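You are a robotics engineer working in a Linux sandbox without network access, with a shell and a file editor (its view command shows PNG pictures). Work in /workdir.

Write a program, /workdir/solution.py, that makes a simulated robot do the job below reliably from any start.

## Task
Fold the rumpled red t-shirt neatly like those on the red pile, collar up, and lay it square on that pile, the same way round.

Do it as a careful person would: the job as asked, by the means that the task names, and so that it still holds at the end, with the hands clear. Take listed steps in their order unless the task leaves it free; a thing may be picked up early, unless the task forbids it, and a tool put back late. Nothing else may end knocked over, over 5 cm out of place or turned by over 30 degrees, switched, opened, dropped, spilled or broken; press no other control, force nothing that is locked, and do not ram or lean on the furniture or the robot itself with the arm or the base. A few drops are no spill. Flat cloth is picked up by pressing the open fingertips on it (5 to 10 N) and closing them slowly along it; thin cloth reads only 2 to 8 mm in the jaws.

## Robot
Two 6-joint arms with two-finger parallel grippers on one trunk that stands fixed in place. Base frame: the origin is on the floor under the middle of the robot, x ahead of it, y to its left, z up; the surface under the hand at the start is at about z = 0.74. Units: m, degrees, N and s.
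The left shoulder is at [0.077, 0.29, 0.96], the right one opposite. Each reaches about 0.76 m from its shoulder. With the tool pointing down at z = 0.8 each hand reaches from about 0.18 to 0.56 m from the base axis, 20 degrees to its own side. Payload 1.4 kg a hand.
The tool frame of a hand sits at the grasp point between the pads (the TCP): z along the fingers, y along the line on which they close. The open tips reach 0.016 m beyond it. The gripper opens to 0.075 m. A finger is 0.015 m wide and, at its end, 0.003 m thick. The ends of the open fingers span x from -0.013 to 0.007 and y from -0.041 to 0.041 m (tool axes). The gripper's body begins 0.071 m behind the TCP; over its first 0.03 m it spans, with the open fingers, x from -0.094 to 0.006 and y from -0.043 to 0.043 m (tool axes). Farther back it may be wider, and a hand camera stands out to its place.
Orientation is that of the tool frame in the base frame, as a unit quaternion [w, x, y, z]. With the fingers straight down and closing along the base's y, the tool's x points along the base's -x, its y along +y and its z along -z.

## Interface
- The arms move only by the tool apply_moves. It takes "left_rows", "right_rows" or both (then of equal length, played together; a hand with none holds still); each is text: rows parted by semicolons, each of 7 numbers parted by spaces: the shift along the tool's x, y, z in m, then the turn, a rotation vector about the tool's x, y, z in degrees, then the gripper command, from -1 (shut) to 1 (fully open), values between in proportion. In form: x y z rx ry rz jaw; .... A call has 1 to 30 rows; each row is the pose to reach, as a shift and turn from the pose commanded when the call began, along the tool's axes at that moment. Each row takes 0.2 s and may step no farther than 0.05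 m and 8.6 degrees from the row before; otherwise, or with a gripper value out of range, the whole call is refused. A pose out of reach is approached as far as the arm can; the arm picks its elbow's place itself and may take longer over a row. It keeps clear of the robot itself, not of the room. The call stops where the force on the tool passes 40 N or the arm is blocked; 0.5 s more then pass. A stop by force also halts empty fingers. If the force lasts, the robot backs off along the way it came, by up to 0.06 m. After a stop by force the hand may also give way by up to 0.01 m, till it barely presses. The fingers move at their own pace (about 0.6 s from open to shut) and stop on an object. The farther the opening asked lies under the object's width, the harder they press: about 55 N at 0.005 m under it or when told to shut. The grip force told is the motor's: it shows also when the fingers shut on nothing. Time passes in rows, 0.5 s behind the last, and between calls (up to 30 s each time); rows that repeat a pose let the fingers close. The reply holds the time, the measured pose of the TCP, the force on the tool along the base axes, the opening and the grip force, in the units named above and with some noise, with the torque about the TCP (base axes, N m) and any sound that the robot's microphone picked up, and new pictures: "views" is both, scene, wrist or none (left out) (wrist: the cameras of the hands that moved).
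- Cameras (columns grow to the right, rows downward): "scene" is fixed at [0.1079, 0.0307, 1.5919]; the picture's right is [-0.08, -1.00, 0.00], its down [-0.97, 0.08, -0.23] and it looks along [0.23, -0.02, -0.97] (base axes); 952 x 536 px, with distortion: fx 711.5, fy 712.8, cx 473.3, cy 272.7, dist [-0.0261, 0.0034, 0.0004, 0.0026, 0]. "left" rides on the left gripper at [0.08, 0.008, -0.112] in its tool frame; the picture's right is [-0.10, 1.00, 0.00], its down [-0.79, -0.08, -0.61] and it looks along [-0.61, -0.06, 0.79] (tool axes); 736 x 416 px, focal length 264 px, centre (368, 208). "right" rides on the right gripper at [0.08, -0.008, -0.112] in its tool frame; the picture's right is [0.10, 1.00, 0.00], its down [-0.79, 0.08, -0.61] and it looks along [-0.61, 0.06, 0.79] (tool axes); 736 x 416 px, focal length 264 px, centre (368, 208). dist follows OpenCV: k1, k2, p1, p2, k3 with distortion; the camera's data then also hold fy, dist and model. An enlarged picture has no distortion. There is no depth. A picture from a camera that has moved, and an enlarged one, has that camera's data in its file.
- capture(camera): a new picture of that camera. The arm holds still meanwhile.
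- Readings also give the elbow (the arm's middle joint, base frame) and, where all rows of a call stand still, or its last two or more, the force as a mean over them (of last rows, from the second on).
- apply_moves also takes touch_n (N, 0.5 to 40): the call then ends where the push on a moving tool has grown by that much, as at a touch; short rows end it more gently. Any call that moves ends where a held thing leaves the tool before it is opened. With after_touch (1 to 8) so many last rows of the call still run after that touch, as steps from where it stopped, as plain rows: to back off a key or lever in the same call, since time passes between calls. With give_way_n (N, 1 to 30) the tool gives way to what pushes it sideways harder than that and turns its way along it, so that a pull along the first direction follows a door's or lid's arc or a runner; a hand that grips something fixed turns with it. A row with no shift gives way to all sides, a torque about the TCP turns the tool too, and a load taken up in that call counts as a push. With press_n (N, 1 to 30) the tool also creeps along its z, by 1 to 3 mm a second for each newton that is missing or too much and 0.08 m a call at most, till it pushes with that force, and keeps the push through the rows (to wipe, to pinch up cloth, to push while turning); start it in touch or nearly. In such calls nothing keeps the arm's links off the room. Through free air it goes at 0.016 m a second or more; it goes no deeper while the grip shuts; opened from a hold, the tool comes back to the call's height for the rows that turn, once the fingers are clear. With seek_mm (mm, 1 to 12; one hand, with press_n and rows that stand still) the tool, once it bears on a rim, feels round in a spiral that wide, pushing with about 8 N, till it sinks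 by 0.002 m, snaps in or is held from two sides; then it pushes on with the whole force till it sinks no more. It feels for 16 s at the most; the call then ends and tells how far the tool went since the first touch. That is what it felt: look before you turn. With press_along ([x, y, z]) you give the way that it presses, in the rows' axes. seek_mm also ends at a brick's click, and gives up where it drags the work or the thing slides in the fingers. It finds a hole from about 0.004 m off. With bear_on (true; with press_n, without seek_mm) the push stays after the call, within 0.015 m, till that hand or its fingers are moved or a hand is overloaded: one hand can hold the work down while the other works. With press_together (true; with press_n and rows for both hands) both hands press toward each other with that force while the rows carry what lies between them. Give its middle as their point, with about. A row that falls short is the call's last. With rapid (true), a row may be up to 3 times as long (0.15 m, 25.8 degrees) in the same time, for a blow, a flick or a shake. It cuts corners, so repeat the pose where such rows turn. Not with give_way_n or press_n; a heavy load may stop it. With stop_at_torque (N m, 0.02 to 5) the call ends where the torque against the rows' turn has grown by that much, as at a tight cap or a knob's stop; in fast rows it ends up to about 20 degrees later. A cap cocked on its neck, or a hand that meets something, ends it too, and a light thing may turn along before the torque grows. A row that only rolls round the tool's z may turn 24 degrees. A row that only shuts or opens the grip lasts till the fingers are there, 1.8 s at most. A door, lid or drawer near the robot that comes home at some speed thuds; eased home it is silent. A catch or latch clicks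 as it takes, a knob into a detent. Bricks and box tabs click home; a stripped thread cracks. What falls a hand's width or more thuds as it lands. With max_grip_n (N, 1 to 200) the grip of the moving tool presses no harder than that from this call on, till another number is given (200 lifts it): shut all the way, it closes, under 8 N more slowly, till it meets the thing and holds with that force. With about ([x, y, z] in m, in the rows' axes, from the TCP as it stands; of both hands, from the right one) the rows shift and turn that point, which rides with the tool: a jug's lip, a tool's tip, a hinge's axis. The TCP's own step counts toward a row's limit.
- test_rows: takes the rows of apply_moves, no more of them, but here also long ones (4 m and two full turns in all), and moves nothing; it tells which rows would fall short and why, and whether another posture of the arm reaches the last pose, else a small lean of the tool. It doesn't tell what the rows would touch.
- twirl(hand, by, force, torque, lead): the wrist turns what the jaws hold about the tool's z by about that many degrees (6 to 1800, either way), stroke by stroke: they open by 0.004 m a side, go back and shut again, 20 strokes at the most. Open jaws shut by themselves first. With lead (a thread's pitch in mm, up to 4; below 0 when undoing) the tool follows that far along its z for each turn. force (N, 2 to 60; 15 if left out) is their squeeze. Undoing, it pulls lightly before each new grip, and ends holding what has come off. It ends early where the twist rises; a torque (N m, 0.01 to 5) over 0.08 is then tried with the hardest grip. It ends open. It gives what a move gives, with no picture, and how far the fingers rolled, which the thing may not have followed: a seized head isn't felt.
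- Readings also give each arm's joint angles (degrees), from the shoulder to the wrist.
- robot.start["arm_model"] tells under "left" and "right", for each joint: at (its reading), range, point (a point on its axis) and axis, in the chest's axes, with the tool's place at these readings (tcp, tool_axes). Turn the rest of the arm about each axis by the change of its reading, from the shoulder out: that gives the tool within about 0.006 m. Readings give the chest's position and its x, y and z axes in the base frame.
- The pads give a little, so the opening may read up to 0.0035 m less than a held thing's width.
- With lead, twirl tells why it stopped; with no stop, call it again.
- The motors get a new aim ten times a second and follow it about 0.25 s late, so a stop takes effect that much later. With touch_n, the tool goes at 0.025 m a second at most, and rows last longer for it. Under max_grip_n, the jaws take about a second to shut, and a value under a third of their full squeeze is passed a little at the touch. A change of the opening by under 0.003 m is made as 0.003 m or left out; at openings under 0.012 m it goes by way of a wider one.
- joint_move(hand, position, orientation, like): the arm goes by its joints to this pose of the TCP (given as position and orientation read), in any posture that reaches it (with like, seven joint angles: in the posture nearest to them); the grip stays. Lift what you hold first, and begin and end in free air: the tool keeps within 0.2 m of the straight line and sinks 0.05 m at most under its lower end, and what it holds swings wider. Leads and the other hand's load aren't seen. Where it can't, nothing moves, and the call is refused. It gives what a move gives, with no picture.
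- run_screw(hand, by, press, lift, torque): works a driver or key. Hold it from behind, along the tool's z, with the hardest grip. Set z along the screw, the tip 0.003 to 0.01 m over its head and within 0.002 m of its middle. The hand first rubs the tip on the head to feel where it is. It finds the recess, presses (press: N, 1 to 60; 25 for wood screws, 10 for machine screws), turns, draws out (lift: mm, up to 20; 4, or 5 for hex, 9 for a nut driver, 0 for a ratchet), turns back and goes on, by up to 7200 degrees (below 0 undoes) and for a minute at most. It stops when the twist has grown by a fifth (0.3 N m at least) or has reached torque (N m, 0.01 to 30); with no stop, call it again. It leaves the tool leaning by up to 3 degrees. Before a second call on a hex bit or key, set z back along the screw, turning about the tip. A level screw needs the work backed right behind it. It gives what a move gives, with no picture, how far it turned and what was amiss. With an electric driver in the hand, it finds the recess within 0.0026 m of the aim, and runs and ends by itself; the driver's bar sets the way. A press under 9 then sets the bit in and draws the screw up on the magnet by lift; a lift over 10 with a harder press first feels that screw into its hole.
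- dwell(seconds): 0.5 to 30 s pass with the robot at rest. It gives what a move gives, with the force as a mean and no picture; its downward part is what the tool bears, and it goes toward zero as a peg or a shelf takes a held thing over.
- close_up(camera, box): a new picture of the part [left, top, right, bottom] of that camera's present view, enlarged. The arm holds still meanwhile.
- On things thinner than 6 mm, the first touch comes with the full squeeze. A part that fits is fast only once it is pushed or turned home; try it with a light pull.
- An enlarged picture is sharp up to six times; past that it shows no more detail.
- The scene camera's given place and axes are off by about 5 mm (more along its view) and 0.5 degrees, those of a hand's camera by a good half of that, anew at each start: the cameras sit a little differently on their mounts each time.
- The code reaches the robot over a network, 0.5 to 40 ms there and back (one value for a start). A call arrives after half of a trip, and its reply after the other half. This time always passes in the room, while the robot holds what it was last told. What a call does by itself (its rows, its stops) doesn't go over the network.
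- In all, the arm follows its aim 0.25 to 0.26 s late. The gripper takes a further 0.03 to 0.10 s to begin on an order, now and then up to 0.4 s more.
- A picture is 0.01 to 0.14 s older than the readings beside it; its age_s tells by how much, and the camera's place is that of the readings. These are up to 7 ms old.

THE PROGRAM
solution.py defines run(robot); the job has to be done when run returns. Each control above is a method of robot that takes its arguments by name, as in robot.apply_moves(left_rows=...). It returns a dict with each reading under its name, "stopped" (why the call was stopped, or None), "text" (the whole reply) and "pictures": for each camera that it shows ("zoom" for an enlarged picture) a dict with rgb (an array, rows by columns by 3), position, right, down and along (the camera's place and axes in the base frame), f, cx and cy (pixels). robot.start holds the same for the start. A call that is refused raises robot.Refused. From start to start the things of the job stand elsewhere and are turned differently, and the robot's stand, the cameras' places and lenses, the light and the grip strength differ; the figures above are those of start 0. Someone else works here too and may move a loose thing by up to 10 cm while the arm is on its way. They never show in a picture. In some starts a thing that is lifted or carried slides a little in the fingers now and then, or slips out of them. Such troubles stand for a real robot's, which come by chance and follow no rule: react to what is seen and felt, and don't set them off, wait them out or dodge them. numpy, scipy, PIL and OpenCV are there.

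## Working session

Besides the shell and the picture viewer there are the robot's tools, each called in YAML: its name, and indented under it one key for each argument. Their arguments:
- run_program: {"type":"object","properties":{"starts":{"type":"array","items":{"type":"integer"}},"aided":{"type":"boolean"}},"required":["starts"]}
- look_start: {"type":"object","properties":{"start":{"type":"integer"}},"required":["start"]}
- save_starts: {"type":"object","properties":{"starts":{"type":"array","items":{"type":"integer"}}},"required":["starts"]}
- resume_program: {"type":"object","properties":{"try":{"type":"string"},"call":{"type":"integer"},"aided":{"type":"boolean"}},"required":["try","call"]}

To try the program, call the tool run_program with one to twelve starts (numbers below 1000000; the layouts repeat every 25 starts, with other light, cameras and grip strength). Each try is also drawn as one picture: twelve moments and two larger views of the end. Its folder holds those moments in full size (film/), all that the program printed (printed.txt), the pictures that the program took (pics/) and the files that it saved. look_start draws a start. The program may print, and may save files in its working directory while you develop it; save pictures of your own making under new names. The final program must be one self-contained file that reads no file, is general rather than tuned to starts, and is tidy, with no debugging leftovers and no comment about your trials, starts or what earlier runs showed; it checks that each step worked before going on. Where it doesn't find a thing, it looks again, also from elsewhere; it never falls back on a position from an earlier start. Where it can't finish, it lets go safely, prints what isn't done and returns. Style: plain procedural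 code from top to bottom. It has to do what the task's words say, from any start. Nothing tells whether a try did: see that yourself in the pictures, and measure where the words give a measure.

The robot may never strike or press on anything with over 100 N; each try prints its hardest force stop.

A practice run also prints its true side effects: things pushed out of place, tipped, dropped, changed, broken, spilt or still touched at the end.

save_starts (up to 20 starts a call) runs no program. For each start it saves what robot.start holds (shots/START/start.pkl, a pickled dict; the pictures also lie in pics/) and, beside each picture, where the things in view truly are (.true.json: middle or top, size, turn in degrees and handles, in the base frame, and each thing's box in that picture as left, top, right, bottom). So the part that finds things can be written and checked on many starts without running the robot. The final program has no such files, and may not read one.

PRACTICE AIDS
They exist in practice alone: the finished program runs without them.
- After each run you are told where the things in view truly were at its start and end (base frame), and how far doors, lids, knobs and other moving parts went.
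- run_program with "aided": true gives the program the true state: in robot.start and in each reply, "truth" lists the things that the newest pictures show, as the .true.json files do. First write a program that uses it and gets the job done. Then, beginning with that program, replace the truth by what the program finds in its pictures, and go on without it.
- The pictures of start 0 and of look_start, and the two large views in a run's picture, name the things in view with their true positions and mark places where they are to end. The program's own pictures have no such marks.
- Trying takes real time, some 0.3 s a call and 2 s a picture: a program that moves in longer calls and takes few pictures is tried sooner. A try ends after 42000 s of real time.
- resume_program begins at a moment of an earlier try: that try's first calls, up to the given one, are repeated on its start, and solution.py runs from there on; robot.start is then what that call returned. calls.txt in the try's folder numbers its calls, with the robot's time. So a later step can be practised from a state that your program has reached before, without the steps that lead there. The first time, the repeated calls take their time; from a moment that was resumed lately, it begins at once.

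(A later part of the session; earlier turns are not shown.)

```bash
cd /workdir && cat src/a_head.py src/b_arm.py src/c_move.py
```

```text
"""Folds the rumpled t-shirt like those on the pile and lays it on that pile.

The shirt is opened and smoothed by hanging it from both hands and drawing it onto the table: by its
cuffs, then by its hem. Hung from one fold line and laid down to and fro, it becomes a strip with
both sides turned under. Lifted across its middle, the strip doubles, and so it is laid on the pile.
Every step is chosen from a fresh look at the shirt, so a step that fails is made good.
"""
import cv2
import numpy as np
from scipy.spatial import cKDTree
from scipy.spatial.transform import Rotation

# The robot. A pose is: fingertip x, y, z, yaw, lean toward x, lean toward y, opening.
HANDS = ("left", "right")
SIDE = {"left": 1, "right": -1}
BASE = {"left": np.array([0.06, 0.3, 0.96]), "right": np.array([0.06, -0.3, 0.96])}
JOINT_LOW = np.array([-148, -88, 20, -88, 2, -118])
JOINT_HIGH = np.array([173, 118, 175, 88, 178, 118])
RADII = np.array([0.015, 0.035, 0.06, 0.025, 0.04, 0.04, 0.05, 0.045, 0.055, 0.065, 0.05])
TIP = 0.017
EMPTY_JAWS = 0.0012
HEM_LAYERS = 0.0021
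TWO_LAYERS = 0.0028
THREE_LAYERS = 0.0042
PARKS = {"left": (0.2, 0.56), "right": (0.14, -0.58)}
TURNS = np.arange(-3, 4) * 0.75
LEANS = np.array([(x, y) for x in range(-80, 81, 10) for y in range(-80, 81, 10) if np.hypot(x, y) < 87], float)

# The table and the shirts. Places on a shirt are reckoned from the hull of its printed boat.
TABLE = 0.74
TABLE_SIZE = np.array([0.55, 0.9])
PILE_TO_TABLE_MIDDLE = (0.06, 0.3)
PILE_HEIGHT = 0.042
FOLDED_SIZE = np.array([0.222, 0.182])
HALF_BODY = 0.157
STRIP_WIDTH = 0.164
LAST_FOLD = -0.037
TOLERANCE = 0.025
HULL_TO_MIDDLE = 0.08
PRINT_AREA = 0.0036

# Ways to lay down cloth that hangs from both hands, reckoned from where the hands end: (toward the
# cloth, to the left). A path's places are: toward the cloth, height, and how much higher one hand is.
BY_CORNERS = {"span": 0.37, "path": [(0.325, 0.4, 0.04), (0.28, 0.32, 0.04), (0.1, 0.125, 0.02), (0, 0.03, -0.02)],
              "covers": [(-0.03, 0.2), (-0.01, -0.18), (0.1, -0.18), (0.22, 0.19), (0.22, -0.1), (0.35, 0)]}
BY_CUFFS = {"span": 0.42, "path": [(0.33, 0.36, 0), (0.31, 0.29, 0), (0.08, 0.09, 0), (0, 0.02, 0)],
            "covers": [(q, k * t) for q, t in ((-0.06, 0.05), (-0.04, 0.21), (0.05, 0.22), (0.17, 0.16), (0.3, 0.15)) for k in (1, -1)]}
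BY_HEM = {"span": 0.29, "path": [(0.435, 0.44, 0), (0.415, 0.395, 0), (0.21, 0.21, 0), (0.06, 0.06, 0), (0, 0.014, 0)],
          "covers": [(q, k * t) for q, t in ((0, 0.14), (0.12, 0.16), (0.25, 0.2), (0.35, 0.18), (0.4, 0.06)) for k in (1, -1)]}
BY_RIM = dict(BY_CUFFS, span=0.44, path=[(0.35, 0.43, 0), (0.33, 0.32, 0), (0.08, 0.09, 0), (0, 0.02, 0)])
BY_FOLD = {"span": 0.11, "path": [(0.21, 0.3, 0), (0.205, 0.19, 0), (0.03, 0.05, 0), (0, 0.02, 0)],
           "covers": [(q, t) for q in (-0.04, 0.09, 0.22) for t in (-0.13, 0.13)]}
TO_AND_FRO = {"span": 0.38, "path": [(-0.03, 0.335, 0), (-0.025, 0.293, 0), (0.116, 0.153, 0), (0.21, 0.141, 0),
                                     (0.146, 0.136, 0), (0.035, 0.045, 0), (0, 0.018, 0)],
              "covers": [(q, t) for q in (-0.025, 0.17) for t in np.linspace(-0.22, 0.22, 9)]}
ONTO_PILE = [(0.115, 0.275), (0.112, 0.228), (0.03, 0.168), (-0.052, 0.088), (-0.086, 0.054)]

# Charts are views from straight above, in which each cell holds what is seen there.
CELL = 0.002
GRID = np.stack(np.meshgrid(np.arange(0.1, 0.95, CELL), np.arange(-0.8, 0.8, CELL), indexing="ij"), -1)
UNSEEN, OTHER, BLUE, PALE, RED = range(5)

state = {}
import os, re, time, pickle  # dbg
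np.set_printoptions(precision=3, suppress=True, linewidth=200)  # dbg
T0 = time.time()  # dbg
def dbg(*a): print(f"[{time.time()-T0:.0f}|{state['reply'].get('time_s')}]", *a, file=open("log.txt", "a"))  # dbg
def which(): return int(re.search(r"start(\d+)", os.getcwd()).group(1))  # dbg
def V(name): return {**dict(inset=0.05, redo=0, taut=0.004), **VARIANTS.get(int(os.environ.get("VAR", which() // 100 % 10)), {})}[name]  # dbg
VARIANTS = {7: dict(redo=1)}  # dbg
def keep(name, **k): state["kept"] = state.get("kept", 0) + 1; pickle.dump(dict(k, state={a: b for a, b in state.items() if a not in ("robot", "last")}), open(f"k{state['kept']:02d}_{name}.pkl", "wb"))  # dbg


# ---------------------------------------------------------------- plane geometry

def unit(v):
    v = np.asarray(v, float)
    return v / (length(v)[..., None] + 1e-12)


def length(v):
    return np.sqrt(np.einsum("...i,...i", v, v))


def way(angle):
    return np.stack([np.cos(np.radians(angle)), np.sin(np.radians(angle))], -1)


def heading(v):
    return np.degrees(np.arctan2(v[..., 1], v[..., 0]))


def wrap(angle, period=360):
    return (angle + period / 2) % period - period / 2


def into(frame, points):
    """Points as (ahead, to the left) in a frame, which is (x, y, heading)."""
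    return (points - frame[:2]) @ way([frame[2], frame[2] + 90]).T


def out_of(frame, points):
    return frame[:2] + np.asarray(points) @ way([frame[2], frame[2] + 90])


def inside(frame, size, points):
    """How far the points lie inside the rectangle of that size around the frame."""
    margins = size / 2 - np.abs(into(frame, points))
    return np.minimum(margins[..., 0], margins[..., 1])


def bearing(hand, point):
    return heading(point[..., :2] - BASE[hand][:2])


# ---------------------------------------------------------------- the arms' postures

def tool_axes(poses):
    angles = np.radians(np.atleast_2d(poses)[:, 3:6])
    zero = np.zeros(len(angles))
    lean = Rotation.from_rotvec(np.c_[angles[:, 2], -angles[:, 1], zero])
    yaw = Rotation.from_rotvec(np.c_[zero, zero, angles[:, 0]])
    return lean.as_matrix() @ yaw.as_matrix() * [-1, 1, -1]


def measured(hand):
    reply = state["reply"]
    axes = Rotation.from_quat(np.roll(reply[hand + "_orientation"], -1)).as_matrix()
    lean = unit(axes[:2, 2]) * np.degrees(np.arccos(np.clip(-axes[2, 2], -1, 1)))
    pose = np.r_[reply[hand + "_position"] + TIP * axes[:, 2], 0, lean, reply[hand + "_width"]]
    yaw = -heading((tool_axes(pose)[0].T @ axes)[:, 0])
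    pose[3] = bearing(hand, pose) + wrap(yaw - bearing(hand, pose))
    return pose


def arm_shape(hand, poses):
    """The room left in the joints, as a length, and the centres of balls that cover hand and arm."""
    poses = np.atleast_2d(poses)
    axes, tip, up = tool_axes(poses), poses[:, :3], np.array([0, 0, 1.0])
    wrist = tip - axes @ [0.044, 0, 0.1665 + TIP]
    out = unit((wrist - BASE[hand]) * [1, 1, 0])
    across = np.cross(up, out)
    pitch = np.arctan2((axes[:, :, 2] * out).sum(1), axes[:, 2, 2]) % (2 * np.pi)
    link = out * np.sin(pitch)[:, None] + up * np.cos(pitch)[:, None]
    motor = np.cross(link, across)
    shoulder, knuckle = BASE[hand] + 0.02 * out, wrist - 0.0738 * link
    span = length(knuckle - shoulder)
    bend = np.arccos(np.clip((span**2 - 0.264**2 - 0.2522**2) / (2 * 0.264 * 0.2522), -1, 1))
    swing = np.arctan2(((knuckle - shoulder) * out).sum(1), knuckle[:, 2] - shoulder[:, 2])
    swing -= np.arctan2(0.2522 * np.sin(bend), 0.264 + 0.2522 * np.cos(bend))
    elbow = shoulder + 0.264 * (out * np.sin(swing)[:, None] + up * np.cos(swing)[:, None])
    roll = np.arctan2(-(axes[:, :, 1] * motor).sum(1), -(axes[:, :, 0] * motor).sum(1))
    joints = np.degrees(np.c_[-SIDE[hand] * np.arctan2(out[:, 1], out[:, 0]), swing, bend + 0.24,
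                              pitch - swing - bend - 0.24, np.arccos((axes[:, :, 2] * across).sum(1)), roll])
    slack = np.minimum(np.minimum(joints - JOINT_LOW, JOINT_HIGH - joints).min(1) / 500, 0.512 - span)
    balls = [tip + axes @ p for p in ([0, 0, -0.015], [-0.02, 0, -0.06], [-0.044, 0, -0.105], [0.08, 0, -0.133])]
    balls += [wrist, wrist + 0.062 * motor] + [knuckle + k * (elbow - knuckle) for k in (0, 0.33, 0.66, 1)]
    return slack, np.stack(balls + [(elbow + shoulder) / 2], 1)


def from_wall(points):
    """How far points lie before the wall behind the table. Till the table is found, the arms stay near."""
    if "table" not in state:
        return 0.62 - points[..., 0]
    return TABLE_SIZE[0] / 2 - (points[..., :2] - state["table"][:2]) @ way(state["table"][2])


def clearance(hand, poses):
    """How far each pose is from a joint's end, the wall, the table, the pile and the robot's own body."""
    slack, balls = arm_shape(hand, poses)
    wall = from_wall(balls) - RADII - 0.015
    trunk = length(np.maximum(np.abs(balls) - [0.163, 0.42, 0.85], 0)) - RADII
    table = balls[:, 2:, 2] - TABLE - RADII[2:] * 0.8
    if "pile" in state:
        beside = np.maximum(-inside(state["pile"], FOLDED_SIZE, balls[:, 2:, :2] - state["offset"]), 0)
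        table = np.minimum(table, np.hypot(beside, balls[:, 2:, 2] - TABLE - PILE_HEIGHT) - RADII[2:])
    post = balls[:, :6] - BASE[hand]
    post[..., 2] = np.maximum(post[..., 2] - 0.2, 0)
    post = length(post) - RADII[:6] - 0.055
    return np.minimum(slack, np.concatenate([wall, trunk, table, post], 1).min(1))


def arms_apart(left, right):
    """The gaps between two arms, given as their balls."""
    return (length(left[..., :, None, :] - right[..., None, :, :]) - RADII - RADII[:, None]).min((-2, -1))


def leaned(hand, poses, room=0.004):
    """The poses, each with the least further lean that makes it reachable."""
    further = np.arange(-60, 96, 5.0)
    tries = np.repeat(poses[:, None], len(further), 1)
    tries[..., 4:6] += further[:, None] * way(bearing(hand, poses))[:, None]
    found = clearance(hand, tries.reshape(-1, 7)).reshape(len(poses), -1)
    return tries[np.arange(len(poses)), np.argmax(np.minimum(found, room) - np.abs(further) * 2e-5, 1)]


def postures(hand, wish, level, before, give):
    """Poses at the wished fingertip place, with their costs. Level ones set both fingertips down at once.

    However a hand leans, its jaws are to close across the wished yaw, give or take so many degrees.
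    """
    usual = bearing(hand, wish) if before is None else before[hand][3]
    wish = np.r_[wish[:3], usual + wrap(wish[3] - usual), wish[4:]]
    yaws = wish[3] + give * TURNS
    leans = np.arange(-35, 41, 5.0)[:, None] * way(yaws)[:, None] if level else np.tile(LEANS, (len(yaws), 1, 1))
    poses = np.tile(wish, (*leans.shape[:2], 1))
    poses[..., 3], poses[..., 4:6] = yaws[:, None], leans
    poses = poses.reshape(-1, 7)
    cost = length((poses - wish)[:, 3:6] / [give, 35, 35]) ** 2
    askew = poses[:, 3] - heading(poses[:, 4:6])
    roll = wrap(heading(way(askew) * np.c_[np.cos(np.radians(length(poses[:, 4:6]))), np.ones(len(poses))]) - askew)
    poses[:, 3] += roll
    cost += (roll / 40) ** 2 + np.maximum(0.015 - clearance(hand, poses), 0) * 1500
    cost += np.maximum(np.abs(poses[:, 3] - bearing(hand, wish)) - 120, 0)
    if before is not None:
        cost += length((poses - before[hand])[:, 4:6] / 70) ** 2
    best = np.argsort(cost)[:70]
    return poses[best], cost[best]


def stance(wishes, level=False, before=None, give=20):
    """Reachable poses for one hand or both, as like the wished ones as may be, and how awkward they are."""
    found = {hand: postures(hand, wish, level, before, give) for hand, wish in wishes.items()}
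    if len(found) == 1:
        return {hand: poses[0] for hand, (poses, _) in found.items()}, min(cost[0] for _, cost in found.values())
    (left, left_cost), (right, right_cost) = found["left"], found["right"]
    gap = arms_apart(arm_shape("left", left)[1][:, None], arm_shape("right", right)[1])
    cost = left_cost[:, None] + right_cost + np.maximum(0.015 - gap, 0) * 1500
    i, j = np.unravel_index(np.argmin(cost), cost.shape)
    return {"left": left[i], "right": right[j]}, cost[i, j]


def stances(all_wishes, give=20):
    """The legs of a move through these wishes, with postures that follow smoothly on one another."""
    legs = [present()]
    for wishes in all_wishes:
        legs.append(dict(stance(wishes, before=legs[-1], give=give)[0], step=0.04))
    return legs[1:]


# ---------------------------------------------------------------- moving

def play(paths, rapid=False):
    """Sends the hands along their paths, a pose a row. Tells whether they got to the end."""
    for hand, path in paths.items():  # dbg
        if clearance(hand, path).min() < 0: dbg("!! tight", hand, path[clearance(hand, path).argmin()], clearance(hand, path).min().round(3))  # dbg
    if least_gap(paths) < 0.003: dbg("!! arms", least_gap(paths).round(3))  # dbg
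    for first in range(0, len(next(iter(paths.values()))), 30):
        rows = {}
        for hand, path in paths.items():
            part = np.vstack([state[hand], path[first:first + 30]])
            axes = tool_axes(part)
            tcp = part[:, :3] - TIP * axes[:, :, 2]
            turn = np.degrees(Rotation.from_matrix(axes[0].T @ axes).as_rotvec())
            numbers = np.c_[(tcp - tcp[0]) @ axes[0], turn, np.clip(part[:, 6] / 0.0375 - 1, -1, 1)]
            rows[hand + "_rows"] = ";".join(" ".join(f"{v:.5f}" for v in row) for row in numbers[1:])
        try:
            reply = state["reply"] = state["robot"].apply_moves(rapid=rapid, **rows)
        except state["robot"].Refused as refusal:
            print("A move was refused:", refusal)
            return False
        cut_short = reply["stopped"] or "out of reach" in reply["text"] or "now the measured one" in reply["text"]
        for hand, path in paths.items():
            end = path[first:first + 30][-1]
            state[hand] = np.r_[measured(hand)[:6], state[hand][6]] if cut_short else end
        dbg("   ", *[f"|{h[0]} {measured(h)[:3]} {measured(h)[3:6].round()} e={((measured(h) - state[h])[:3] * 1000).round()} F={reply[h + '_contact_force']} w={reply[h + '_width']}" for h in paths], [l for l in reply["text"].split("\n") if l and not l.startswith(("time_s", "left_", "right_", "chest", "left joints", "right joints"))] or "")  # dbg
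        if cut_short:
            return False
    return True


def route(legs):
    """Cuts legs into rows. A leg maps hands to their next poses, and may give the "step" of a row."""
    paths = {hand: [state[hand]] for hand in HANDS if any(hand in leg for leg in legs)}
    limits = []
    for leg in legs:
        step = leg.get("step", 0.044)
        turn = 7.5 * max(step / 0.044, 1)
        ways = {hand: leg.get(hand, path[-1]) - path[-1] for hand, path in paths.items()}
        count = int(max(max(length(w[:3]) / step, length(w[3:6]) / turn) for w in ways.values()) + 0.99) or 1
        limits += [1.1 * turn] * count
        for hand, path in paths.items():
            path.extend(leaned(hand, path[-1] + np.outer(np.arange(1, count + 1) / count, ways[hand])))
    turns = [Rotation.from_matrix(tool_axes(path)) for path in paths.values()]
    parts = (np.degrees(np.max([(t[:-1].inv() * t[1:]).magnitude() for t in turns], 0)) // limits + 1).astype(int)
    times = np.concatenate([k + np.arange(1, n + 1) / n for k, n in enumerate(parts)])
    return {hand: np.stack([np.interp(times, np.arange(len(path)), column) for column in np.transpose(path)], 1)
            for hand, path in paths.items()}


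def least_gap(paths):
    return arms_apart(*[arm_shape(hand, paths.get(hand, state[hand]))[1] for hand in HANDS]).min()


def move(*legs):
    return play(route(legs))


def pose_at(point, height, yaw, opening=0.0, lean=(0, 0)):
    """A pose over a place on the charts, which lie a little off from where the hands reckon they are."""
    if inside(state["pile"], FOLDED_SIZE, point) > -0.03 and height > 0:
        height = max(height, PILE_HEIGHT + 0.012)
    point = point - max(0.035 - from_wall(point), 0) * way(state["table"][2])
    return np.r_[point + state["offset"], TABLE + height, yaw, lean, opening]


def raised(poses, by, opening=None):
    return {hand: np.r_[p[:2], p[2] + by, p[3:6], p[6] if opening is None else opening] for hand, p in poses.items()}


def present(hands=HANDS):
    return {hand: state[hand] for hand in hands}


def travel(goals, first=()):
    """Swings empty hands round their shoulders to the goals, clear above all that lies on the table."""
    legs = [{} for _ in range(4)]
    for hand, goal in goals.items():
        ends = np.array([first[-1].get(hand, state[hand]) if first else state[hand], goal])
        radii, angles = length(ends[:, :2] - BASE[hand][:2]), bearing(hand, ends)
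        far = length(ends[1, :2] - ends[0, :2]) > 0.06
        for leg, share, least in zip(legs, (0, 0.33, 0.67, 1), (0.1, 0.15, 0.15, 0.1)):
            blend = np.array([1 - share, share])
            leg[hand] = blend @ ends
            leg[hand][:3] = *(BASE[hand][:2] + blend @ radii * way(blend @ angles)), max(leg[hand][2], TABLE + least * far)
    found = []
    for order in ([HANDS], [["left"], ["right"]], [["right"], ["left"]])[:2 * len(goals) - 1]:
        swing = [dict({h: leg[h] for h in hands if h in leg}, step=0.075) for hands in order for leg in legs]
        found.append(route([*first, *swing, goals]))
        if least_gap(found[-1]) > 0.003:
            break
    return play(max(found, key=lambda paths: round(least_gap(paths), 3)), rapid=True)


def park(first=()):
    """Takes both arms out of the scene camera's view of the table."""
    goals = {}
    for hand in HANDS:
        place = np.array(PARKS[hand])
        if length(state[hand][:2] - place) > 0.02:
            roll = np.clip(state[hand][3] - bearing(hand, place), -70, 70)
            goals[hand] = np.r_[place, TABLE + 0.22, bearing(hand, place) + roll, 0, 0, 0.035]
    if goals and not travel(goals, first):
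        for hand in goals:
            travel({hand: goals[hand]})
    for hand in goals:
        if length((measured(hand) - state[hand])[:6] / [1, 1, 1, 300, 300, 300]) > 0.02:
            dbg("!! resync", hand, measured(hand) - state[hand])  # dbg
            state[hand] = np.r_[measured(hand)[:6], state[hand][6]]


def let_go():
    """Opens the fingers a little where they are, draws them out of the cloth and parks the arms."""
    shut = present([hand for hand in HANDS if state[hand][6] == 0])
    legs = [raised(shut, by, 0.028) for by in (0.003, 0.006, 0.055) if shut]
    for hand in shut:
        legs[-1][hand][:2] -= 0.04 * tool_axes(shut[hand])[0, :2, 2]
    park(legs)


def holds(hand):
    return state[hand][6] == 0 and EMPTY_JAWS < state["reply"][hand + "_width"] < 0.02


def pinch(goals, force):
    """Presses the open fingertips on the cloth at the goals and shuts them along it. Gives the heights of the touches."""
    lags = {hand: (measured(hand) - state[hand])[2] for hand in goals}
    lags = {hand: lag - np.clip(lag, -0.002, 0.002) for hand, lag in lags.items()}
    if not move(raised(goals, 0.024), dict(raised(goals, 0.002), step=0.0075)):
        return {}
    for _ in range(6):
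        pushes = {h: state["reply"][h + "_contact_force"][2] + 1500 * ((measured(h) - state[h])[2] - lags[h]) for h in goals}
        deeper = {h: state[h] - np.eye(7)[2] * np.clip((force - pushes[h]) / 2500, 0.002, 0.005) for h in goals if pushes[h] < force}
        if not deeper or not move(deeper):
            break
    heights = {hand: measured(hand)[2] - TABLE for hand in goals}
    shut = raised(present(goals), -0.001, 0)
    for pose in shut.values():
        pose[:2] -= 0.002 * way(pose[3])
    move(shut, shut, raised(shut, 0.002))
    if any(state["reply"][hand + "_width"] > 0.009 for hand in goals):
        move(present(goals))
    return heights


def tauten(most):
    """Draws the hands apart till the cloth between them holds them back, and gives their distance."""
    while True:
        across = (state["left"] - state["right"])[:3]
        span = length((measured("left") - measured("right"))[:3])
        apart = {hand: state[hand] + np.r_[SIDE[hand] * 0.01 * unit(across), 0, 0, 0, 0] for hand in HANDS}
        apart = {hand: pose for hand, pose in apart.items() if from_wall(pose[:2] - state["offset"]) > 0.03}
        if length(across) - span > 0.009 or length(across) > most or not apart or not move(apart):
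            return span
```

```bash
cd /workdir && sed -i 's/if a not in ("robot", "last")/if a not in ("robot", "last", "steps")/' src/a_head.py && dev/build.sh && grep -n '"steps"' solution.py | cut -c1-200 && cat src/d_see.py src/e_find.py
```

```text
71:def keep(name, **k): state["kept"] = state.get("kept", 0) + 1; pickle.dump(dict(k, state={a: b for a, b in state.items() if a not in ("robot", "last", "steps")}), open(f"k{state['kept']:02d}_{name}
981:    if area(shirt["mask"]) > 0.05 or not shirt["pale"] or len(shirt["pale"][0]) > 900 or len(state["steps"]) > 1:
1054:    last, corner = state["shaken"] if state["steps"][-1:] == [shake_out] else (None, None)
1308:            steps = [step for step in (fold_sides, smooth_by_hem, spread_by_cuffs, open_heap) if state["steps"][-3:].count(step) < 2]
1309:            state["steps"].append(next((step for step in steps + [shake_out] if step(shirt)), None))
1310:            if state["steps"][-2:] == [None, None]:
1329:                  "sag": dict.fromkeys(HANDS, 0), "covered": False, "steps": []})

# ---------------------------------------------------------------- pictures

def disc(radius):
    return cv2.getStructuringElement(cv2.MORPH_ELLIPSE, (2 * radius + 1, 2 * radius + 1))


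def grown(mask, radius):
    return cv2.dilate(mask.astype(np.uint8), disc(radius)) > 0


def shrunk(mask, radius):
    return cv2.erode(mask.astype(np.uint8), disc(radius), borderValue=0) > 0


def patches(mask, least_area):
    """The connected parts of a chart's mask with their holes filled, the largest first."""
    borders = cv2.findContours(mask.astype(np.uint8), cv2.RETR_EXTERNAL, cv2.CHAIN_APPROX_SIMPLE)[0]
    borders = sorted((b for b in borders if cv2.contourArea(b) * CELL**2 > least_area), key=cv2.contourArea)
    return [cv2.fillPoly(np.zeros(mask.shape, np.uint8), [b], 1) > 0 for b in borders[::-1]]


def area(mask):
    return np.count_nonzero(mask) * CELL**2


def value_at(chart, points):
    cells = np.clip(np.rint((points - GRID[0, 0]) / CELL).astype(int), 0, np.array(chart.shape) - 1)
    return chart[cells[..., 0], cells[..., 1]]


def camera_axes(picture):
    return np.array([picture["right"], picture["down"], picture["along"]])


def project(picture, points):
    """The column, row and depth at which points appear in a picture."""
    x, y, depth = np.moveaxis(((points - picture["position"]) @ camera_axes(picture).T).astype(np.float32), -1, 0)
    x, y = (np.clip(v / np.maximum(depth, 1e-4), -2, 2) for v in (x, y))
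    k1, k2, p1, p2, k3 = picture.get("dist", np.zeros(5))
    r = x * x + y * y
    gain = 1 + r * (k1 + r * (k2 + r * k3))
    x, y = x * gain + 2 * p1 * x * y + p2 * (r + 2 * x * x), y * gain + p1 * (r + 2 * y * y) + 2 * p2 * x * y
    return picture["f"] * x + picture["cx"], picture.get("fy", picture["f"]) * y + picture["cy"], depth


def from_above(picture, image, height):
    """An image of the picture's size, charted as if all in it lay at that height over the table."""
    columns, rows, _ = project(picture, np.dstack([GRID, np.full(GRID.shape[:2], TABLE + height)]))
    return cv2.remap(image, columns.astype(np.float32), rows.astype(np.float32), cv2.INTER_NEAREST)


def behind_gripper(column, row, opening):
    """By how many pixels a place in a hand's picture lies within the outline of its own gripper."""
    halves = np.array([-150, 14, 52, 90, 160]) + opening * np.array([-900, 950, 1350, 1700, 700])
    return np.minimum(np.interp(row, [0, 160, 225, 285, 310], halves) - np.abs(column - 368), row - 160)


def sort_colours(picture, camera):
    """What each pixel shows. The shirt's front is red; its back and its sleeves are pale."""
    red, green, blue = np.moveaxis(np.log(cv2.GaussianBlur(picture["rgb"].astype(np.float32), (0, 0), 1) + 4), -1, 0)
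    redness = red - green - 0.55 * (green - blue)
    kinds = np.full(red.shape, OTHER, np.uint8)
    cloth = redness > 0.2 + np.maximum(green - blue - 0.4, 0) + 0.5 * np.maximum(3.4 - red, 0)
    if cloth.any():
        kinds[cloth] = PALE
        kinds[cloth & (cv2.blur(redness, (3, 3)) > 0.72 * np.percentile(redness[cloth], 70))] = RED
    kinds[blue - green > 0.03] = BLUE
    for hand in HANDS:
        if hand == camera:
            kinds[behind_gripper(*np.indices(kinds.shape)[::-1], state["reply"][hand + "_width"]) > 0] = UNSEEN
            continue
        for column, row, depth, radius in zip(*project(picture, arm_shape(hand, measured(hand))[1][0]), RADII):
            if depth > 0.08:
                cv2.circle(kinds, (int(column), int(row)), int(picture["f"] * (radius + 0.012) / depth), UNSEEN, -1)
    return kinds


def take_picture(camera):
    picture = dict(state["robot"].capture(camera=camera)["pictures"][camera])
    picture["kinds"] = sort_colours(picture, camera)
    if camera == "scene": state["scene"] = {k: v for k, v in picture.items() if k not in ("rgb", "kinds")}  # dbg
    state["last"] = picture  # dbg
    return picture


def chart_of(picture, height=0.006):
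    return from_above(picture, picture["kinds"], height)


def overlook(hand, frame, size):
    """A pose from which the hand's camera sees a rectangle on the table, from as nearly above it as it can."""
    place, view, focal = state["mounts"][hand]
    leans = LEANS[length(LEANS) < 65]
    yaws = bearing(hand, frame) + np.arange(-105, 106, 15)
    poses = np.array([(0, 0, 0, yaw, *lean, 0) for yaw in yaws for lean in leans])
    axes = tool_axes(poses)
    marks = out_of(frame, [size * (i, j) for i in np.linspace(-0.5, 0.5, 5) for j in np.linspace(-0.5, 0.5, 5)])
    found = []
    for back, height in ((0, 0.42), (0.07, 0.42), (0.14, 0.4), (0.21, 0.38)):
        eye = np.r_[out_of(frame, [-back, 0]), TABLE + height]
        x, y, depth = np.moveaxis((np.c_[marks, np.full(len(marks), TABLE + 0.04)] - eye) @ axes @ view.T, -1, 0)
        column, row = 368 + focal * x / np.maximum(depth, 0.01), 208 + focal * y / np.maximum(depth, 0.01)
        free = np.min([-behind_gripper(column, row, 0), row, 416 - row, 350 - np.abs(column - 368)], (0, 2))
        poses[:, :3] = eye - axes @ place
        cost = np.maximum(22 - free, 0) / 5 + np.maximum(0.015 - clearance(hand, poses), 0) * 2000 + back * 15
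        cost += length(poses[:, 4:6]) / 60 + np.abs(poses[:, 3] - state[hand][3]) / 200
        found.append((cost.min(), poses[cost.argmin()].copy()))
    return min(found, key=lambda f: f[0])[1]


def edges(mask, seen):
    """The (row, column) places along a mask's edge where both sides are seen, and the way outward at each."""
    soft = cv2.GaussianBlur(mask.astype(np.float32), (0, 0), 1.2)
    at = np.nonzero((soft > 0.5) & ~shrunk(soft > 0.5, 1) & shrunk(seen, 5))
    outward = -unit(np.stack([slope[at] for slope in np.gradient(soft)], -1))
    return np.stack(at, -1) + outward / 2, outward


def corrected(picture, tip, error):
    """A hand's picture with its camera turned about the fingertips and shifted."""
    turn = Rotation.from_rotvec(error[3:]).as_matrix()
    axes = {name: turn @ picture[name] for name in ("right", "down", "along")}
    return dict(picture, position=tip + turn @ (picture["position"] - tip) + error[:3], **axes)


def landing(picture, pixels):
    """Where the rays through (row, column) places meet cloth that lies on the table."""
    slopes = (pixels[:, ::-1] - [picture["cx"], picture["cy"]]) / picture["f"]
    rays = np.c_[slopes, np.ones(len(slopes))] @ camera_axes(picture)
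    return picture["position"][:2] + rays[:, :2] * (picture["position"][2] - TABLE - 0.006) / np.maximum(-rays[:, 2:], 0.01)


def register(hand, picture, chart):
    """Fits the cloth's edges in a hand's picture to the chart: the hand's error, and the share of edges that fit."""
    cells, normals = edges(chart >= PALE, chart != UNSEEN)
    marks = GRID[0, 0] + cells * CELL
    pixels, outward = edges(picture["kinds"] >= PALE, picture["kinds"] != UNSEEN)
    tip, eye = measured(hand)[:3], picture["position"]
    spots = landing(picture, pixels)
    steep = length(spots - eye[:2]) < 2.5 * (eye[2] - TABLE)
    chosen = np.flatnonzero(steep & (inside(state["pile"], FOLDED_SIZE, spots) < -0.06))[::2]
    expected, spread = np.r_[-state["offset"], 0, 0, 0, 0], np.array([state["doubt"]] * 2 + [0.004] + [0.05] * 3)
    if len(chosen) < 30 or len(marks) < 30:
        return expected, 0
    pixels, outward, error = pixels[chosen], outward[chosen], expected
    tree = cKDTree(np.c_[marks, 0.02 * normals])
    for gate in np.geomspace(0.03, 0.004, 14):
        spots = landing(corrected(picture, tip, error), pixels)
        steps = landing(corrected(picture, tip, error), pixels + outward) - spots
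        nearest = tree.query(np.c_[spots, 0.02 * unit(steps)])[1]
        normal, miss = normals[nearest], spots - marks[nearest]
        charted = value_at(chart, spots) != UNSEEN
        slant = np.abs((normal * (spots - eye[:2])).sum(1)) / (eye[2] - TABLE)
        weight = charted * np.sqrt(np.minimum(length(steps), 0.002) / 0.01) / (0.0015 + 0.004 * slant + 0.01 * length(spots - tip[:2]))
        weight /= 1 + (length(miss) / gate) ** 2
        moved = [landing(corrected(picture, tip, error + 1e-4 * e), pixels) - spots for e in np.eye(6)]
        slopes = (np.array(moved) * normal).sum(-1).T / 1e-4
        system = np.vstack([slopes * weight[:, None], np.diag(1 / spread)])
        wanted = np.r_[-(miss * normal).sum(1) * weight, (expected - error) / spread]
        error = error + np.linalg.lstsq(system, wanted, rcond=None)[0]
    return error, np.count_nonzero(charted & (length(miss) < 0.005 + 0.006 * slant)) / max(np.count_nonzero(charted), 30)


# ---------------------------------------------------------------- the pile and the table

def find_print(chart, garment):
    """The frame of the boat on a garment, at its hull and headed for the collar, and how much of it shows."""
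    hulls = patches(garment & (chart == BLUE), 0.0003)
    if not hulls:
        return None, 0
    hull = GRID[hulls[0]]
    white = GRID[garment & (chart == OTHER)] - hull.mean(0)
    white = white[length(white) < 0.09]
    if len(white) < 150:
        return None, 0
    up = np.linalg.eigh(np.cov(hull.T))[1][:, 0]
    up *= np.sign(up @ white.mean(0))
    return np.r_[hull.mean(0), heading(up)], (len(hull) + len(white)) * CELL**2 / PRINT_AREA


def find_pile(picture):
    """The frame of the pile's top shirt as a picture shows it, or None."""
    chart = chart_of(picture, PILE_HEIGHT)
    near = length(GRID - state["pile"][:2]) < 0.22 if "pile" in state else True
    for patch in patches((chart >= PALE) & near, 0.012):
        boat, shown = find_print(chart, patch)
        if shown > 0.75 and area(patch) < 0.055:
            return np.r_[out_of(boat, [HULL_TO_MIDDLE, 0]), boat[2]]
    return None


def follow_pile(scene):
    """Notes where the pile is now, if the scene picture shows it."""
    pile = find_pile(scene)
    if pile is not None and length((pile - state["pile"]) / [1, 1, 200]) < 0.14:
        state["pile"] = pile


def feel_for_pile():
    """Looks at the pile's print from just above it, and gives its middle as the hands reckon places."""
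    pile = state["pile"]
    middle = pile[:2] + state["offset"]
    for _ in range(3):
        wish = np.r_[middle - 0.035 * way(pile[2]), TABLE + PILE_HEIGHT + 0.045, pile[2], 0, 0, 0]
        travel(stance({"right": wish})[0])
        chart = chart_of(take_picture("right"), PILE_HEIGHT)
        hulls = patches((chart == BLUE) & (length(GRID - middle + HULL_TO_MIDDLE * way(pile[2])) < 0.1), 0.0002)
        if not hulls:
            break
        guess, middle = middle, GRID[hulls[0]].mean(0) + HULL_TO_MIDDLE * way(pile[2])
        dbg("pile felt", guess, middle, area(hulls[0]), (chart[grown(hulls[0], 2)] == UNSEEN).any())  # dbg
        if not (chart[grown(hulls[0], 2)] == UNSEEN).any():
            break
    return middle


def search_pile(scene):
    """Looks with the hands' cameras at places beside the shirt that the scene camera misses."""
    chart = chart_of(scene)
    cloth = patches(chart >= PALE, 0.012)
    centre = GRID[cloth[0] if cloth else chart != UNSEEN].mean(0)
    places = [centre + reach * way(angle) for angle, reach in ((-90, 0.3), (0, 0), (-45, 0.3), (90, 0.3), (45, 0.3))]
    for place in sorted(places, key=lambda p: (chart[length(GRID - p) < 0.16] != UNSEEN).all()):
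        hand = "left" if place[1] > 0.1 else "right"
        travel({hand: overlook(hand, np.r_[place, bearing(hand, place)], np.array([0.26, 0.3]))})
        pile = find_pile(take_picture(hand))
        dbg("search", place, pile)  # dbg
        if pile is not None:
            return pile
        park()
    return None


def find_table(scene, guess):
    """Fits the table's outline, which is brighter than what surrounds it, near a guess."""
    bright = np.log(cv2.GaussianBlur(scene["rgb"].astype(np.float32), (0, 0), 1.5)[..., :2].mean(-1) + 20)
    chart = chart_of(scene, 0)
    usable = shrunk((chart != UNSEEN) & (chart != RED), 6) & ((GRID[..., 0] > 0.235) | (np.abs(GRID[..., 1]) > 0.52))
    slopes = np.stack(np.gradient(from_above(scene, bright, 0)), -1)
    usable &= length(slopes) > 0.008
    places, slopes = GRID[usable], slopes[usable] / np.maximum(length(slopes[usable]), 0.03)[:, None]
    shifts = np.arange(-0.14, 0.14, 0.004)
    found = []
    for angle in guess[2] + np.arange(-9, 9.1, 0.5):
        frame = np.r_[guess[:2], angle]
        at, rise = into(frame, places), slopes @ way([angle, angle + 90]).T
        score, shift = 0, np.zeros(2)
        for axis in (0, 1):
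            votes = -60 * np.abs(shifts[1:] - 0.002)
            for side in (1, -1):
                weights = np.maximum(-side * rise[:, axis] - np.abs(rise[:, 1 - axis]), 0)
                weights *= np.abs(at[:, 1 - axis]) < TABLE_SIZE[1 - axis] / 2
                counts = np.histogram(at[:, axis] - side * TABLE_SIZE[axis] / 2, shifts, weights=weights)[0]
                votes = votes + np.convolve(counts, [0.25, 0.5, 0.25], "same")
            score, shift[axis] = score + votes.max(), shifts[votes.argmax()] + 0.002
        found.append((score, np.r_[out_of(frame, shift), angle]))
    return max(found, key=lambda f: f[0])[1]


def survey():
    """Finds the pile and the table that it lies on."""
    park()
    scene = take_picture("scene")
    pile = seen_from_above = find_pile(scene)
    if pile is None:
        pile = search_pile(scene)
    if pile is None:
        return False
    state["pile"] = pile
    state["table"] = find_table(scene, np.r_[out_of(pile, PILE_TO_TABLE_MIDDLE), pile[2]])
    if seen_from_above is None:
        pile[2] = state["table"][2]
        pile[:2] = feel_for_pile()
        state["table"] = find_table(scene, np.r_[out_of(pile, PILE_TO_TABLE_MIDDLE), pile[2]])
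    in_view = from_above(scene, np.ones(scene["kinds"].shape, np.uint8), 0)
    state["in view"] = CELL * (cv2.distanceTransform(in_view, cv2.DIST_L2, 3) - cv2.distanceTransform(1 - in_view, cv2.DIST_L2, 3))
    dbg("pile", pile, "table", state["table"], into(state["table"], pile[:2]))  # dbg
    return True


# ---------------------------------------------------------------- the shirt

def chart_beside_pile(picture):
    """A chart of the table in which the pile, and what it hides, counts as unseen."""
    chart, eye = chart_of(picture), picture["position"]
    for height in (0, PILE_HEIGHT):
        on_sight_line = GRID + (eye[:2] - GRID) * height / (eye[2] - TABLE)
        chart[inside(state["pile"], FOLDED_SIZE, on_sight_line) > -0.012] = UNSEEN
    return chart


def look():
    """Charts the shirt with the arms out of the way. A hand's camera adds what the scene camera misses."""
    park()
    scene = take_picture("scene")
    if not state["covered"]:
        follow_pile(scene)
    chart = chart_beside_pile(scene)
    on_table = inside(state["table"], TABLE_SIZE, GRID)
    for looks in range(3):
        found = patches(grown(shrunk((chart >= BLUE) & (on_table > -0.02), 1), 1) & grown(chart >= PALE, 8), 0.012)
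        hidden = (chart == UNSEEN) & (on_table > 0.01) & (inside(state["pile"], FOLDED_SIZE, GRID) < -0.05)
        missing = GRID[hidden & grown(found[0], 2)] if found else GRID[shrunk(hidden, 25) & (GRID[..., 0] > 0.2)]
        if len(missing) < 50 or looks == 2:
            break
        place = missing[length(missing - missing[0]) < 0.35].mean(0)
        hand = "left" if place[1] > 0 else "right"
        travel({hand: overlook(hand, np.r_[place, bearing(hand, place)], np.array([0.22, 0.22]))})
        picture = take_picture(hand)
        error, fit = register(hand, picture, chart)
        dbg("filled in", hand, place, error[:3], np.degrees(error[3:]).round(1), round(fit, 2))  # dbg
        chart = np.where(chart == UNSEEN, chart_beside_pile(corrected(picture, measured(hand)[:3], error)), chart)
    keep("look", chart=chart, mask=found[0] if found else None)  # dbg
    return describe(chart, found[0]) if found else None


def section(places, axis, at):
    """Where places begin and end along the line on which the coordinate of that axis has this value."""
    on_line = places[np.abs(places[:, axis] - at) < 0.003, 1 - axis]
    return np.array([on_line.min() - 0.001, on_line.max() + 0.001]) if len(on_line) else np.zeros(2)


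def describe(chart, mask):
    """The shirt's outline and pale parts. Where its front shows, also its frame: the hull, the way to the neck."""
    pale = [GRID[patch] for patch in patches(grown(shrunk(mask & (chart == PALE), 2), 2), 0.0002)]
    shirt = {"chart": chart, "mask": mask, "points": GRID[mask], "pale": pale, "frame": None, "neck": None}
    boat, shown = find_print(chart, mask)
    if shown < 0.45:
        return shirt
    necks = [part for part in pale if length(into(boat, part.mean(0)) - [0.16, 0]) < 0.05 and len(part) < 1000]
    if necks:
        shirt["neck"] = necks[0].mean(0)
        shirt["pale"] = [part for part in pale if part is not necks[0]]
    return dict(shirt, frame=boat)


def straightened(shirt, stations):
    """A frame along the middle of the shirt's outline at these distances ahead of the hull, and the shirt in it."""
    frame = shirt["frame"]
    for _ in range(2):
        places = into(frame, shirt["points"])
        slope, aside = np.polyfit(stations, [section(places, 0, at).mean() for at in stations], 1)
        frame = np.r_[out_of(frame, [0, aside]), frame[2] + np.degrees(np.arctan(slope))]
    return frame, into(frame, shirt["points"])
```

```bash
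cd /workdir && cat src/f_plan.py
```

```text
# ---------------------------------------------------------------- where to lay the shirt

def lack(room, scale=0.012):
    """A cost that is small where there is room to spare and grows fast where it is lacking."""
    return (1.5 * np.logaddexp(0, -room / scale)) ** 2


def reach_cost(hand, points, height=0.0, yaw=None):
    """How hard it is to get the fingertips to places. With a yaw, they are to pinch there."""
    radius = length(points - BASE[hand][:2])
    cost = lack(radius - 0.14 - 0.15 * height) + lack(points[..., 0] - 0.205)
    if yaw is None:
        return cost + lack(0.755 - np.hypot(radius, TABLE + height - BASE[hand][2])) + lack(from_wall(points) - 0.005)
    askew = np.abs(wrap(yaw - bearing(hand, points), 180))
    cost += np.min([(turn / 25) ** 2 + lack(0.535 + 0.125 * np.cos(np.radians(askew - turn)) - radius) for turn in (0, 15, 30, 45)], 0)
    cost += lack(-inside(state["pile"], FOLDED_SIZE, points) - 0.035) + lack(inside(state["table"], TABLE_SIZE, points) - 0.015)
    return cost + lack(from_wall(points) - 0.07 - 0.05 * np.abs(np.sin(np.radians(yaw - state["table"][2]))))


def pair_cost(left, right, height=0.0, yaw=None):
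    """The same for both hands, each of which has to stay on its own side of the other's arm."""
    cost, crossed = 0, True
    for hand, own, other in (("left", left, right), ("right", right, left)):
        along, between = unit(own - BASE[hand][:2]), other - own
        aside = SIDE[hand] * (along[..., 1] * between[..., 0] - along[..., 0] * between[..., 1])
        beyond = np.maximum((along * between).sum(-1), 0)
        cost = cost + reach_cost(hand, own, height, yaw) + lack(np.hypot(aside, beyond) - np.minimum(0.15, 0.7 * length(between)))
        crossed = crossed & (aside < 0)
    return cost + 100 * crossed


def frame_between(points):
    """The frame midway between the hands' places that has the left one to its left."""
    return np.r_[(points["left"][:2] + points["right"][:2]) / 2, wrap(heading(points["left"] - points["right"]) - 90)]


def berth():
    """Where the pile has to lie for the left hand to reach its far edge: where it is, or farther to the left."""
    pile, shifts = state["pile"], np.arange(0, 0.26, 0.01)
    corners = out_of(pile, np.c_[np.full(len(shifts), ONTO_PILE[0][0]), shifts + 0.05])
    radii = length(corners - BASE["left"][:2])
    return np.r_[out_of(pile, [0, shifts[np.argmin(np.abs(radii - 0.74))] * (radii[0] > 0.783)]), pile[2]]


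def plan(start, lay, side, next_grips, upper="left"):
    """The frame in which to end a lay, so that the shirt lies free, in view and in reach for a next grip, and its cost."""
    frames = np.mgrid[0.21:0.74:0.015, -0.36:0.5:0.02, -97.5:98:7.5].reshape(3, -1).T
    frames = frames[inside(state["table"], TABLE_SIZE, frames[:, :2]) > 0]
    ahead, aside = side * way(frames[:, 2]), way(frames[:, 2] + 90)
    turn = np.abs(wrap(frames[:, 2] - start[2]))
    cost = (turn / 90) ** 2 + lack(100 - turn, 8)
    for toward, height, _ in (lay["path"][0], max(lay["path"][1:]), lay["path"][-1]):
        middle = frames[:, :2] + toward * ahead
        cost += pair_cost(middle + lay["span"] / 2 * aside, middle - lay["span"] / 2 * aside, height)
    frames, ahead, aside, cost = (values[cost < cost.min() + 25] for values in (frames, ahead, aside, cost))
    places = [frames[:, :2] + toward * ahead + left * aside for toward, left in lay["covers"]]
    middle = np.mean(places, 0)
    cost += (length(middle - state["table"][:2]) / 0.25) ** 2
    pile = state["pile"]
    if lay is TO_AND_FRO:
        pile = berth()
        collar = frames[:, 2] + 90 * SIDE[upper]
        askew, roll = np.abs(wrap(collar - pile[2])), np.abs(wrap(collar - 90 - bearing("right", middle)))
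        cost += (askew / 40) ** 2 + lack(112 - askew, 5) + np.minimum(((roll - 108) / 12) ** 2, 3)
        cost += lack(0.56 - length(middle + 0.12 * way(collar - 90) - BASE["right"][:2]))
    for place in places:
        on_pile = np.maximum(*inside(pile, FOLDED_SIZE, np.array([place, (place + middle) / 2])))
        cost += np.minimum(lack(-on_pile - 0.015), 5 + 250 * np.maximum(on_pile, 0) if lay in (BY_CORNERS, BY_CUFFS, BY_RIM) else 60)
        cost += lack(from_wall(place) - 0.01)
        cost += 0.3 * lack(inside(state["table"], TABLE_SIZE, place)) + 0.03 * lack(value_at(state["in view"], place), 0.03)
    choices = []
    for grips in next_grips:
        left, right = (frames[:, :2] + toward * ahead + left * aside for toward, left in grips[:2])
        choices.append(1.5 * pair_cost(left, right, 0, frames[:, 2] + side * grips[2]))
    cost += np.min(choices, 0) if choices else 0
    dbg("plan", start, "->", frames[cost.argmin()], "side", side, "cost", cost.min().round(1))  # dbg
    return frames[cost.argmin()], cost.min()


def assign(pairs, yaw=None):
    """Of pairs of places, the easiest to pinch, shared out among the hands, and its cost."""
    choices = [dict(zip(HANDS, pair[::order])) for pair in pairs for order in (1, -1)]
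    costs = [pair_cost(c["left"], c["right"], 0, frame_between(c)[2] if yaw is None else yaw) for c in choices]
    return choices[int(np.argmin(costs))], min(costs)


# ---------------------------------------------------------------- taking the shirt up and laying it down

def grip_stance(points, yaw, opening, later, give=20, inward=(0, 0), floor=0):
    """Pinching poses at the places, each hand that way round which also suits the later (frame, height, span)s, and their cost."""
    middle = np.mean(list(points.values()), 0)
    leans = {hand: lean * unit(middle - points[hand]) for hand, lean in zip(points, inward)}
    found = []
    for flips in np.ndindex(*[2] * len(points)):
        yaws = {hand: yaw + 180 * flip for hand, flip in zip(points, flips)}
        goals, strain = stance({h: pose_at(points[h], floor, yaws[h], opening, leans[h]) for h in points}, level=True, give=give)
        cost = strain
        for frame, height, span in later if strain < 80 else ():
            twists = {hand: yaws[hand] - frame_between(points)[2] for hand in HANDS}
            cost += 0.5 * min(stance(side_by_side(frame, height, span, twists), give=give)[1], 60)
        found.append((cost + 100 * (strain >= 80), strain, goals))
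    cost, strain, goals = min(found, key=lambda f: f[0])
    dbg("stance", {h: g[3:6].round() for h, g in goals.items()}, [(round(float(f[0])), round(float(f[1]))) for f in found])  # dbg
    return goals if strain < 55 else None, cost


def aim(chart, points, goals):
    """Hovers over the goals and corrects their places and tilts by the hands' own pictures. Fails if the shirt has been moved."""
    hovers = {hand: pose_at(points[hand], 0.06, goal[3], goal[6]) for hand, goal in goals.items()}
    if len(hovers) == 2:
        across = points["left"] - points["right"]
        for hand in HANDS:
            hovers[hand][:2] += SIDE[hand] * max(0.11 - length(across) / 2, 0) * unit(across)
    if not travel(stance(hovers)[0]):
        return False
    offsets = {}
    for hand in goals:
        picture = take_picture(hand)
        error, fit = register(hand, picture, chart)
        keep("aim", hand=hand, picture=picture, chart=chart, point=points[hand])  # dbg
        dbg("register", hand, "offset", -error[:3], np.degrees(error[3:]).round(1), "fit", round(fit, 2))  # dbg
        if fit > 0.55 and length(error[:2] + state["offset"]) < 0.05:
            offsets[hand] = -error[:2]
            yaw = goals[hand][3]
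            goals[hand][4:6] -= np.clip(0.8 * np.degrees(error[3:5]) @ way(yaw), -4, 4) * way(yaw + 90)
    state["misfits"] = 0 if offsets else state["misfits"] + 1
    if offsets:
        state["offset"] = state["offset"] + np.clip(np.mean(list(offsets.values()), 0) - state["offset"], -state["doubt"], state["doubt"])
        state["doubt"] = max(0.7 * state["doubt"], 0.006)
    for hand, goal in goals.items():
        goal[:2] = points[hand] + offsets.get(hand, state["offset"]) - 0.00015 * goal[4:6]
    return state["misfits"] != 1


def gather(goals, middle, needs):
    """Pinches till each hand holds the thickness of cloth that it needs. After a miss, a hand tries nearer to the cloth's middle."""
    hands = list(goals)
    move(raised(goals, 0.05))
    for tries_left in (2, 1, 0):
        for hand, height in pinch(goals, 16 if max(needs.values()) > TWO_LAYERS else 10).items():
            state["sag"][hand] = np.clip(1.4 * (height - 0.004), -0.01, 0.014) if height < 0.025 else 0
        move(raised(goals, 0.025, 0))
        goals = {h: goals[h] for h in goals if not holds(h) or state["reply"][h + "_width"] < needs[h]}
        if not goals or not tries_left:
            break
        for hand, goal in goals.items():
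            goal[:2] += 0.007 * (not holds(hand)) * unit(middle - goal[:2])
            goal[6] = min(goal[6] + 0.01, 0.06)
        move(raised(goals, 0.012, 0), raised(goals, 0.018, 0.03), raised(goals, 0.026))
    return all(map(holds, hands))


def grasp(shirt, points, goals, **needs):
    """Takes the shirt at the places, and tells whether the hands hold it."""
    if goals is None or not (aim(shirt["chart"], points, goals) or any(map(holds, HANDS))):
        return False
    return gather(goals, shirt["points"].mean(0), {hand: needs.get(hand, EMPTY_JAWS) for hand in goals})


def side_by_side(frame, height, span, twists, rise=0.0):
    """Wished poses for hands that hold cloth on either side of a frame, the left one higher by the rise.

    Each hand goes higher by as much as it was found to sag when it last touched the table.
    """
    wishes = {}
    for hand, side in SIDE.items():
        wishes[hand] = pose_at(out_of(frame, [0, side * span / 2]), height + side * rise / 2, frame[2] + twists[hand])
        wishes[hand][2] += state["sag"][hand]
    return wishes


def ahead_of(frame, by):
    return np.r_[out_of(frame, [by, 0]), frame[2]]


def hold():
    """The frame between the hands, their distance and their yaws in that frame."""
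    frame = frame_between(present()) - np.r_[state["offset"], 0]
    return frame, length((state["left"] - state["right"])[:2]), {hand: state[hand][3] - frame[2] for hand in HANDS}


def along(path, end, side, span, twists):
    """The legs of a move along a lay's path."""
    return stances(side_by_side(ahead_of(end, side * toward), height, span, twists, rise) for toward, height, rise in path)


def hang_and_lay(lay, end, side):
    """Lifts the shirt till it hangs taut between the hands, and draws it onto the table along the lay's path."""
    start, span, twists = hold()
    toward, height, rise = lay["path"][0]
    top = ahead_of(end, side * toward)
    span = max(span, 0.335) if lay is BY_CORNERS else span + 0.01 * (lay is TO_AND_FRO)
    halfway = start + np.r_[(top - start)[:2], wrap(top[2] - start[2])] / 2
    wishes = [side_by_side(halfway, 0.58 * height, span, twists), side_by_side(top, height, span, twists, rise)]
    if move(*stances(wishes)) and all(map(holds, HANDS)):
        span = tauten(lay["span"] + 0.01 * (lay is not BY_CORNERS))
    legs = along(lay["path"], end, side, span, twists)
    legs[:0] = legs[:1] * 3
    if any(map(holds, HANDS)) and not move(*legs) and any(map(holds, HANDS)) and state["left"][2] > TABLE + 0.1:
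        move(*legs)


def relay(shirt, points, yaw, opening, lay, side, end, **needs):
    """Takes the shirt up at two places and lays it down anew. Tells whether the hands could get to them."""
    later = [(ahead_of(end, side * toward), height, lay["span"]) for toward, height, _ in (lay["path"][0], lay["path"][-1])]
    goals = grip_stance(points, yaw, opening, later)[0]
    if goals is None:
        return False
    if lay is TO_AND_FRO:
        # Fingers that lean across the fold line clamp the cloth behind their tips.
        points = {hand: points[hand] + 0.00035 * (goals[hand][4:6] @ way(yaw + 90)) * way(yaw + 90) for hand in HANDS}
    if grasp(shirt, points, goals, **needs):
        hang_and_lay(lay, end, side)
    let_go()
    return True


def trailing_side(points, shirt):
    """On which side of the line between the hands most of the shirt lies: 1 beyond it, -1 before it."""
    return 1 if into(frame_between(points), shirt["points"].mean(0))[0] > 0 else -1
```

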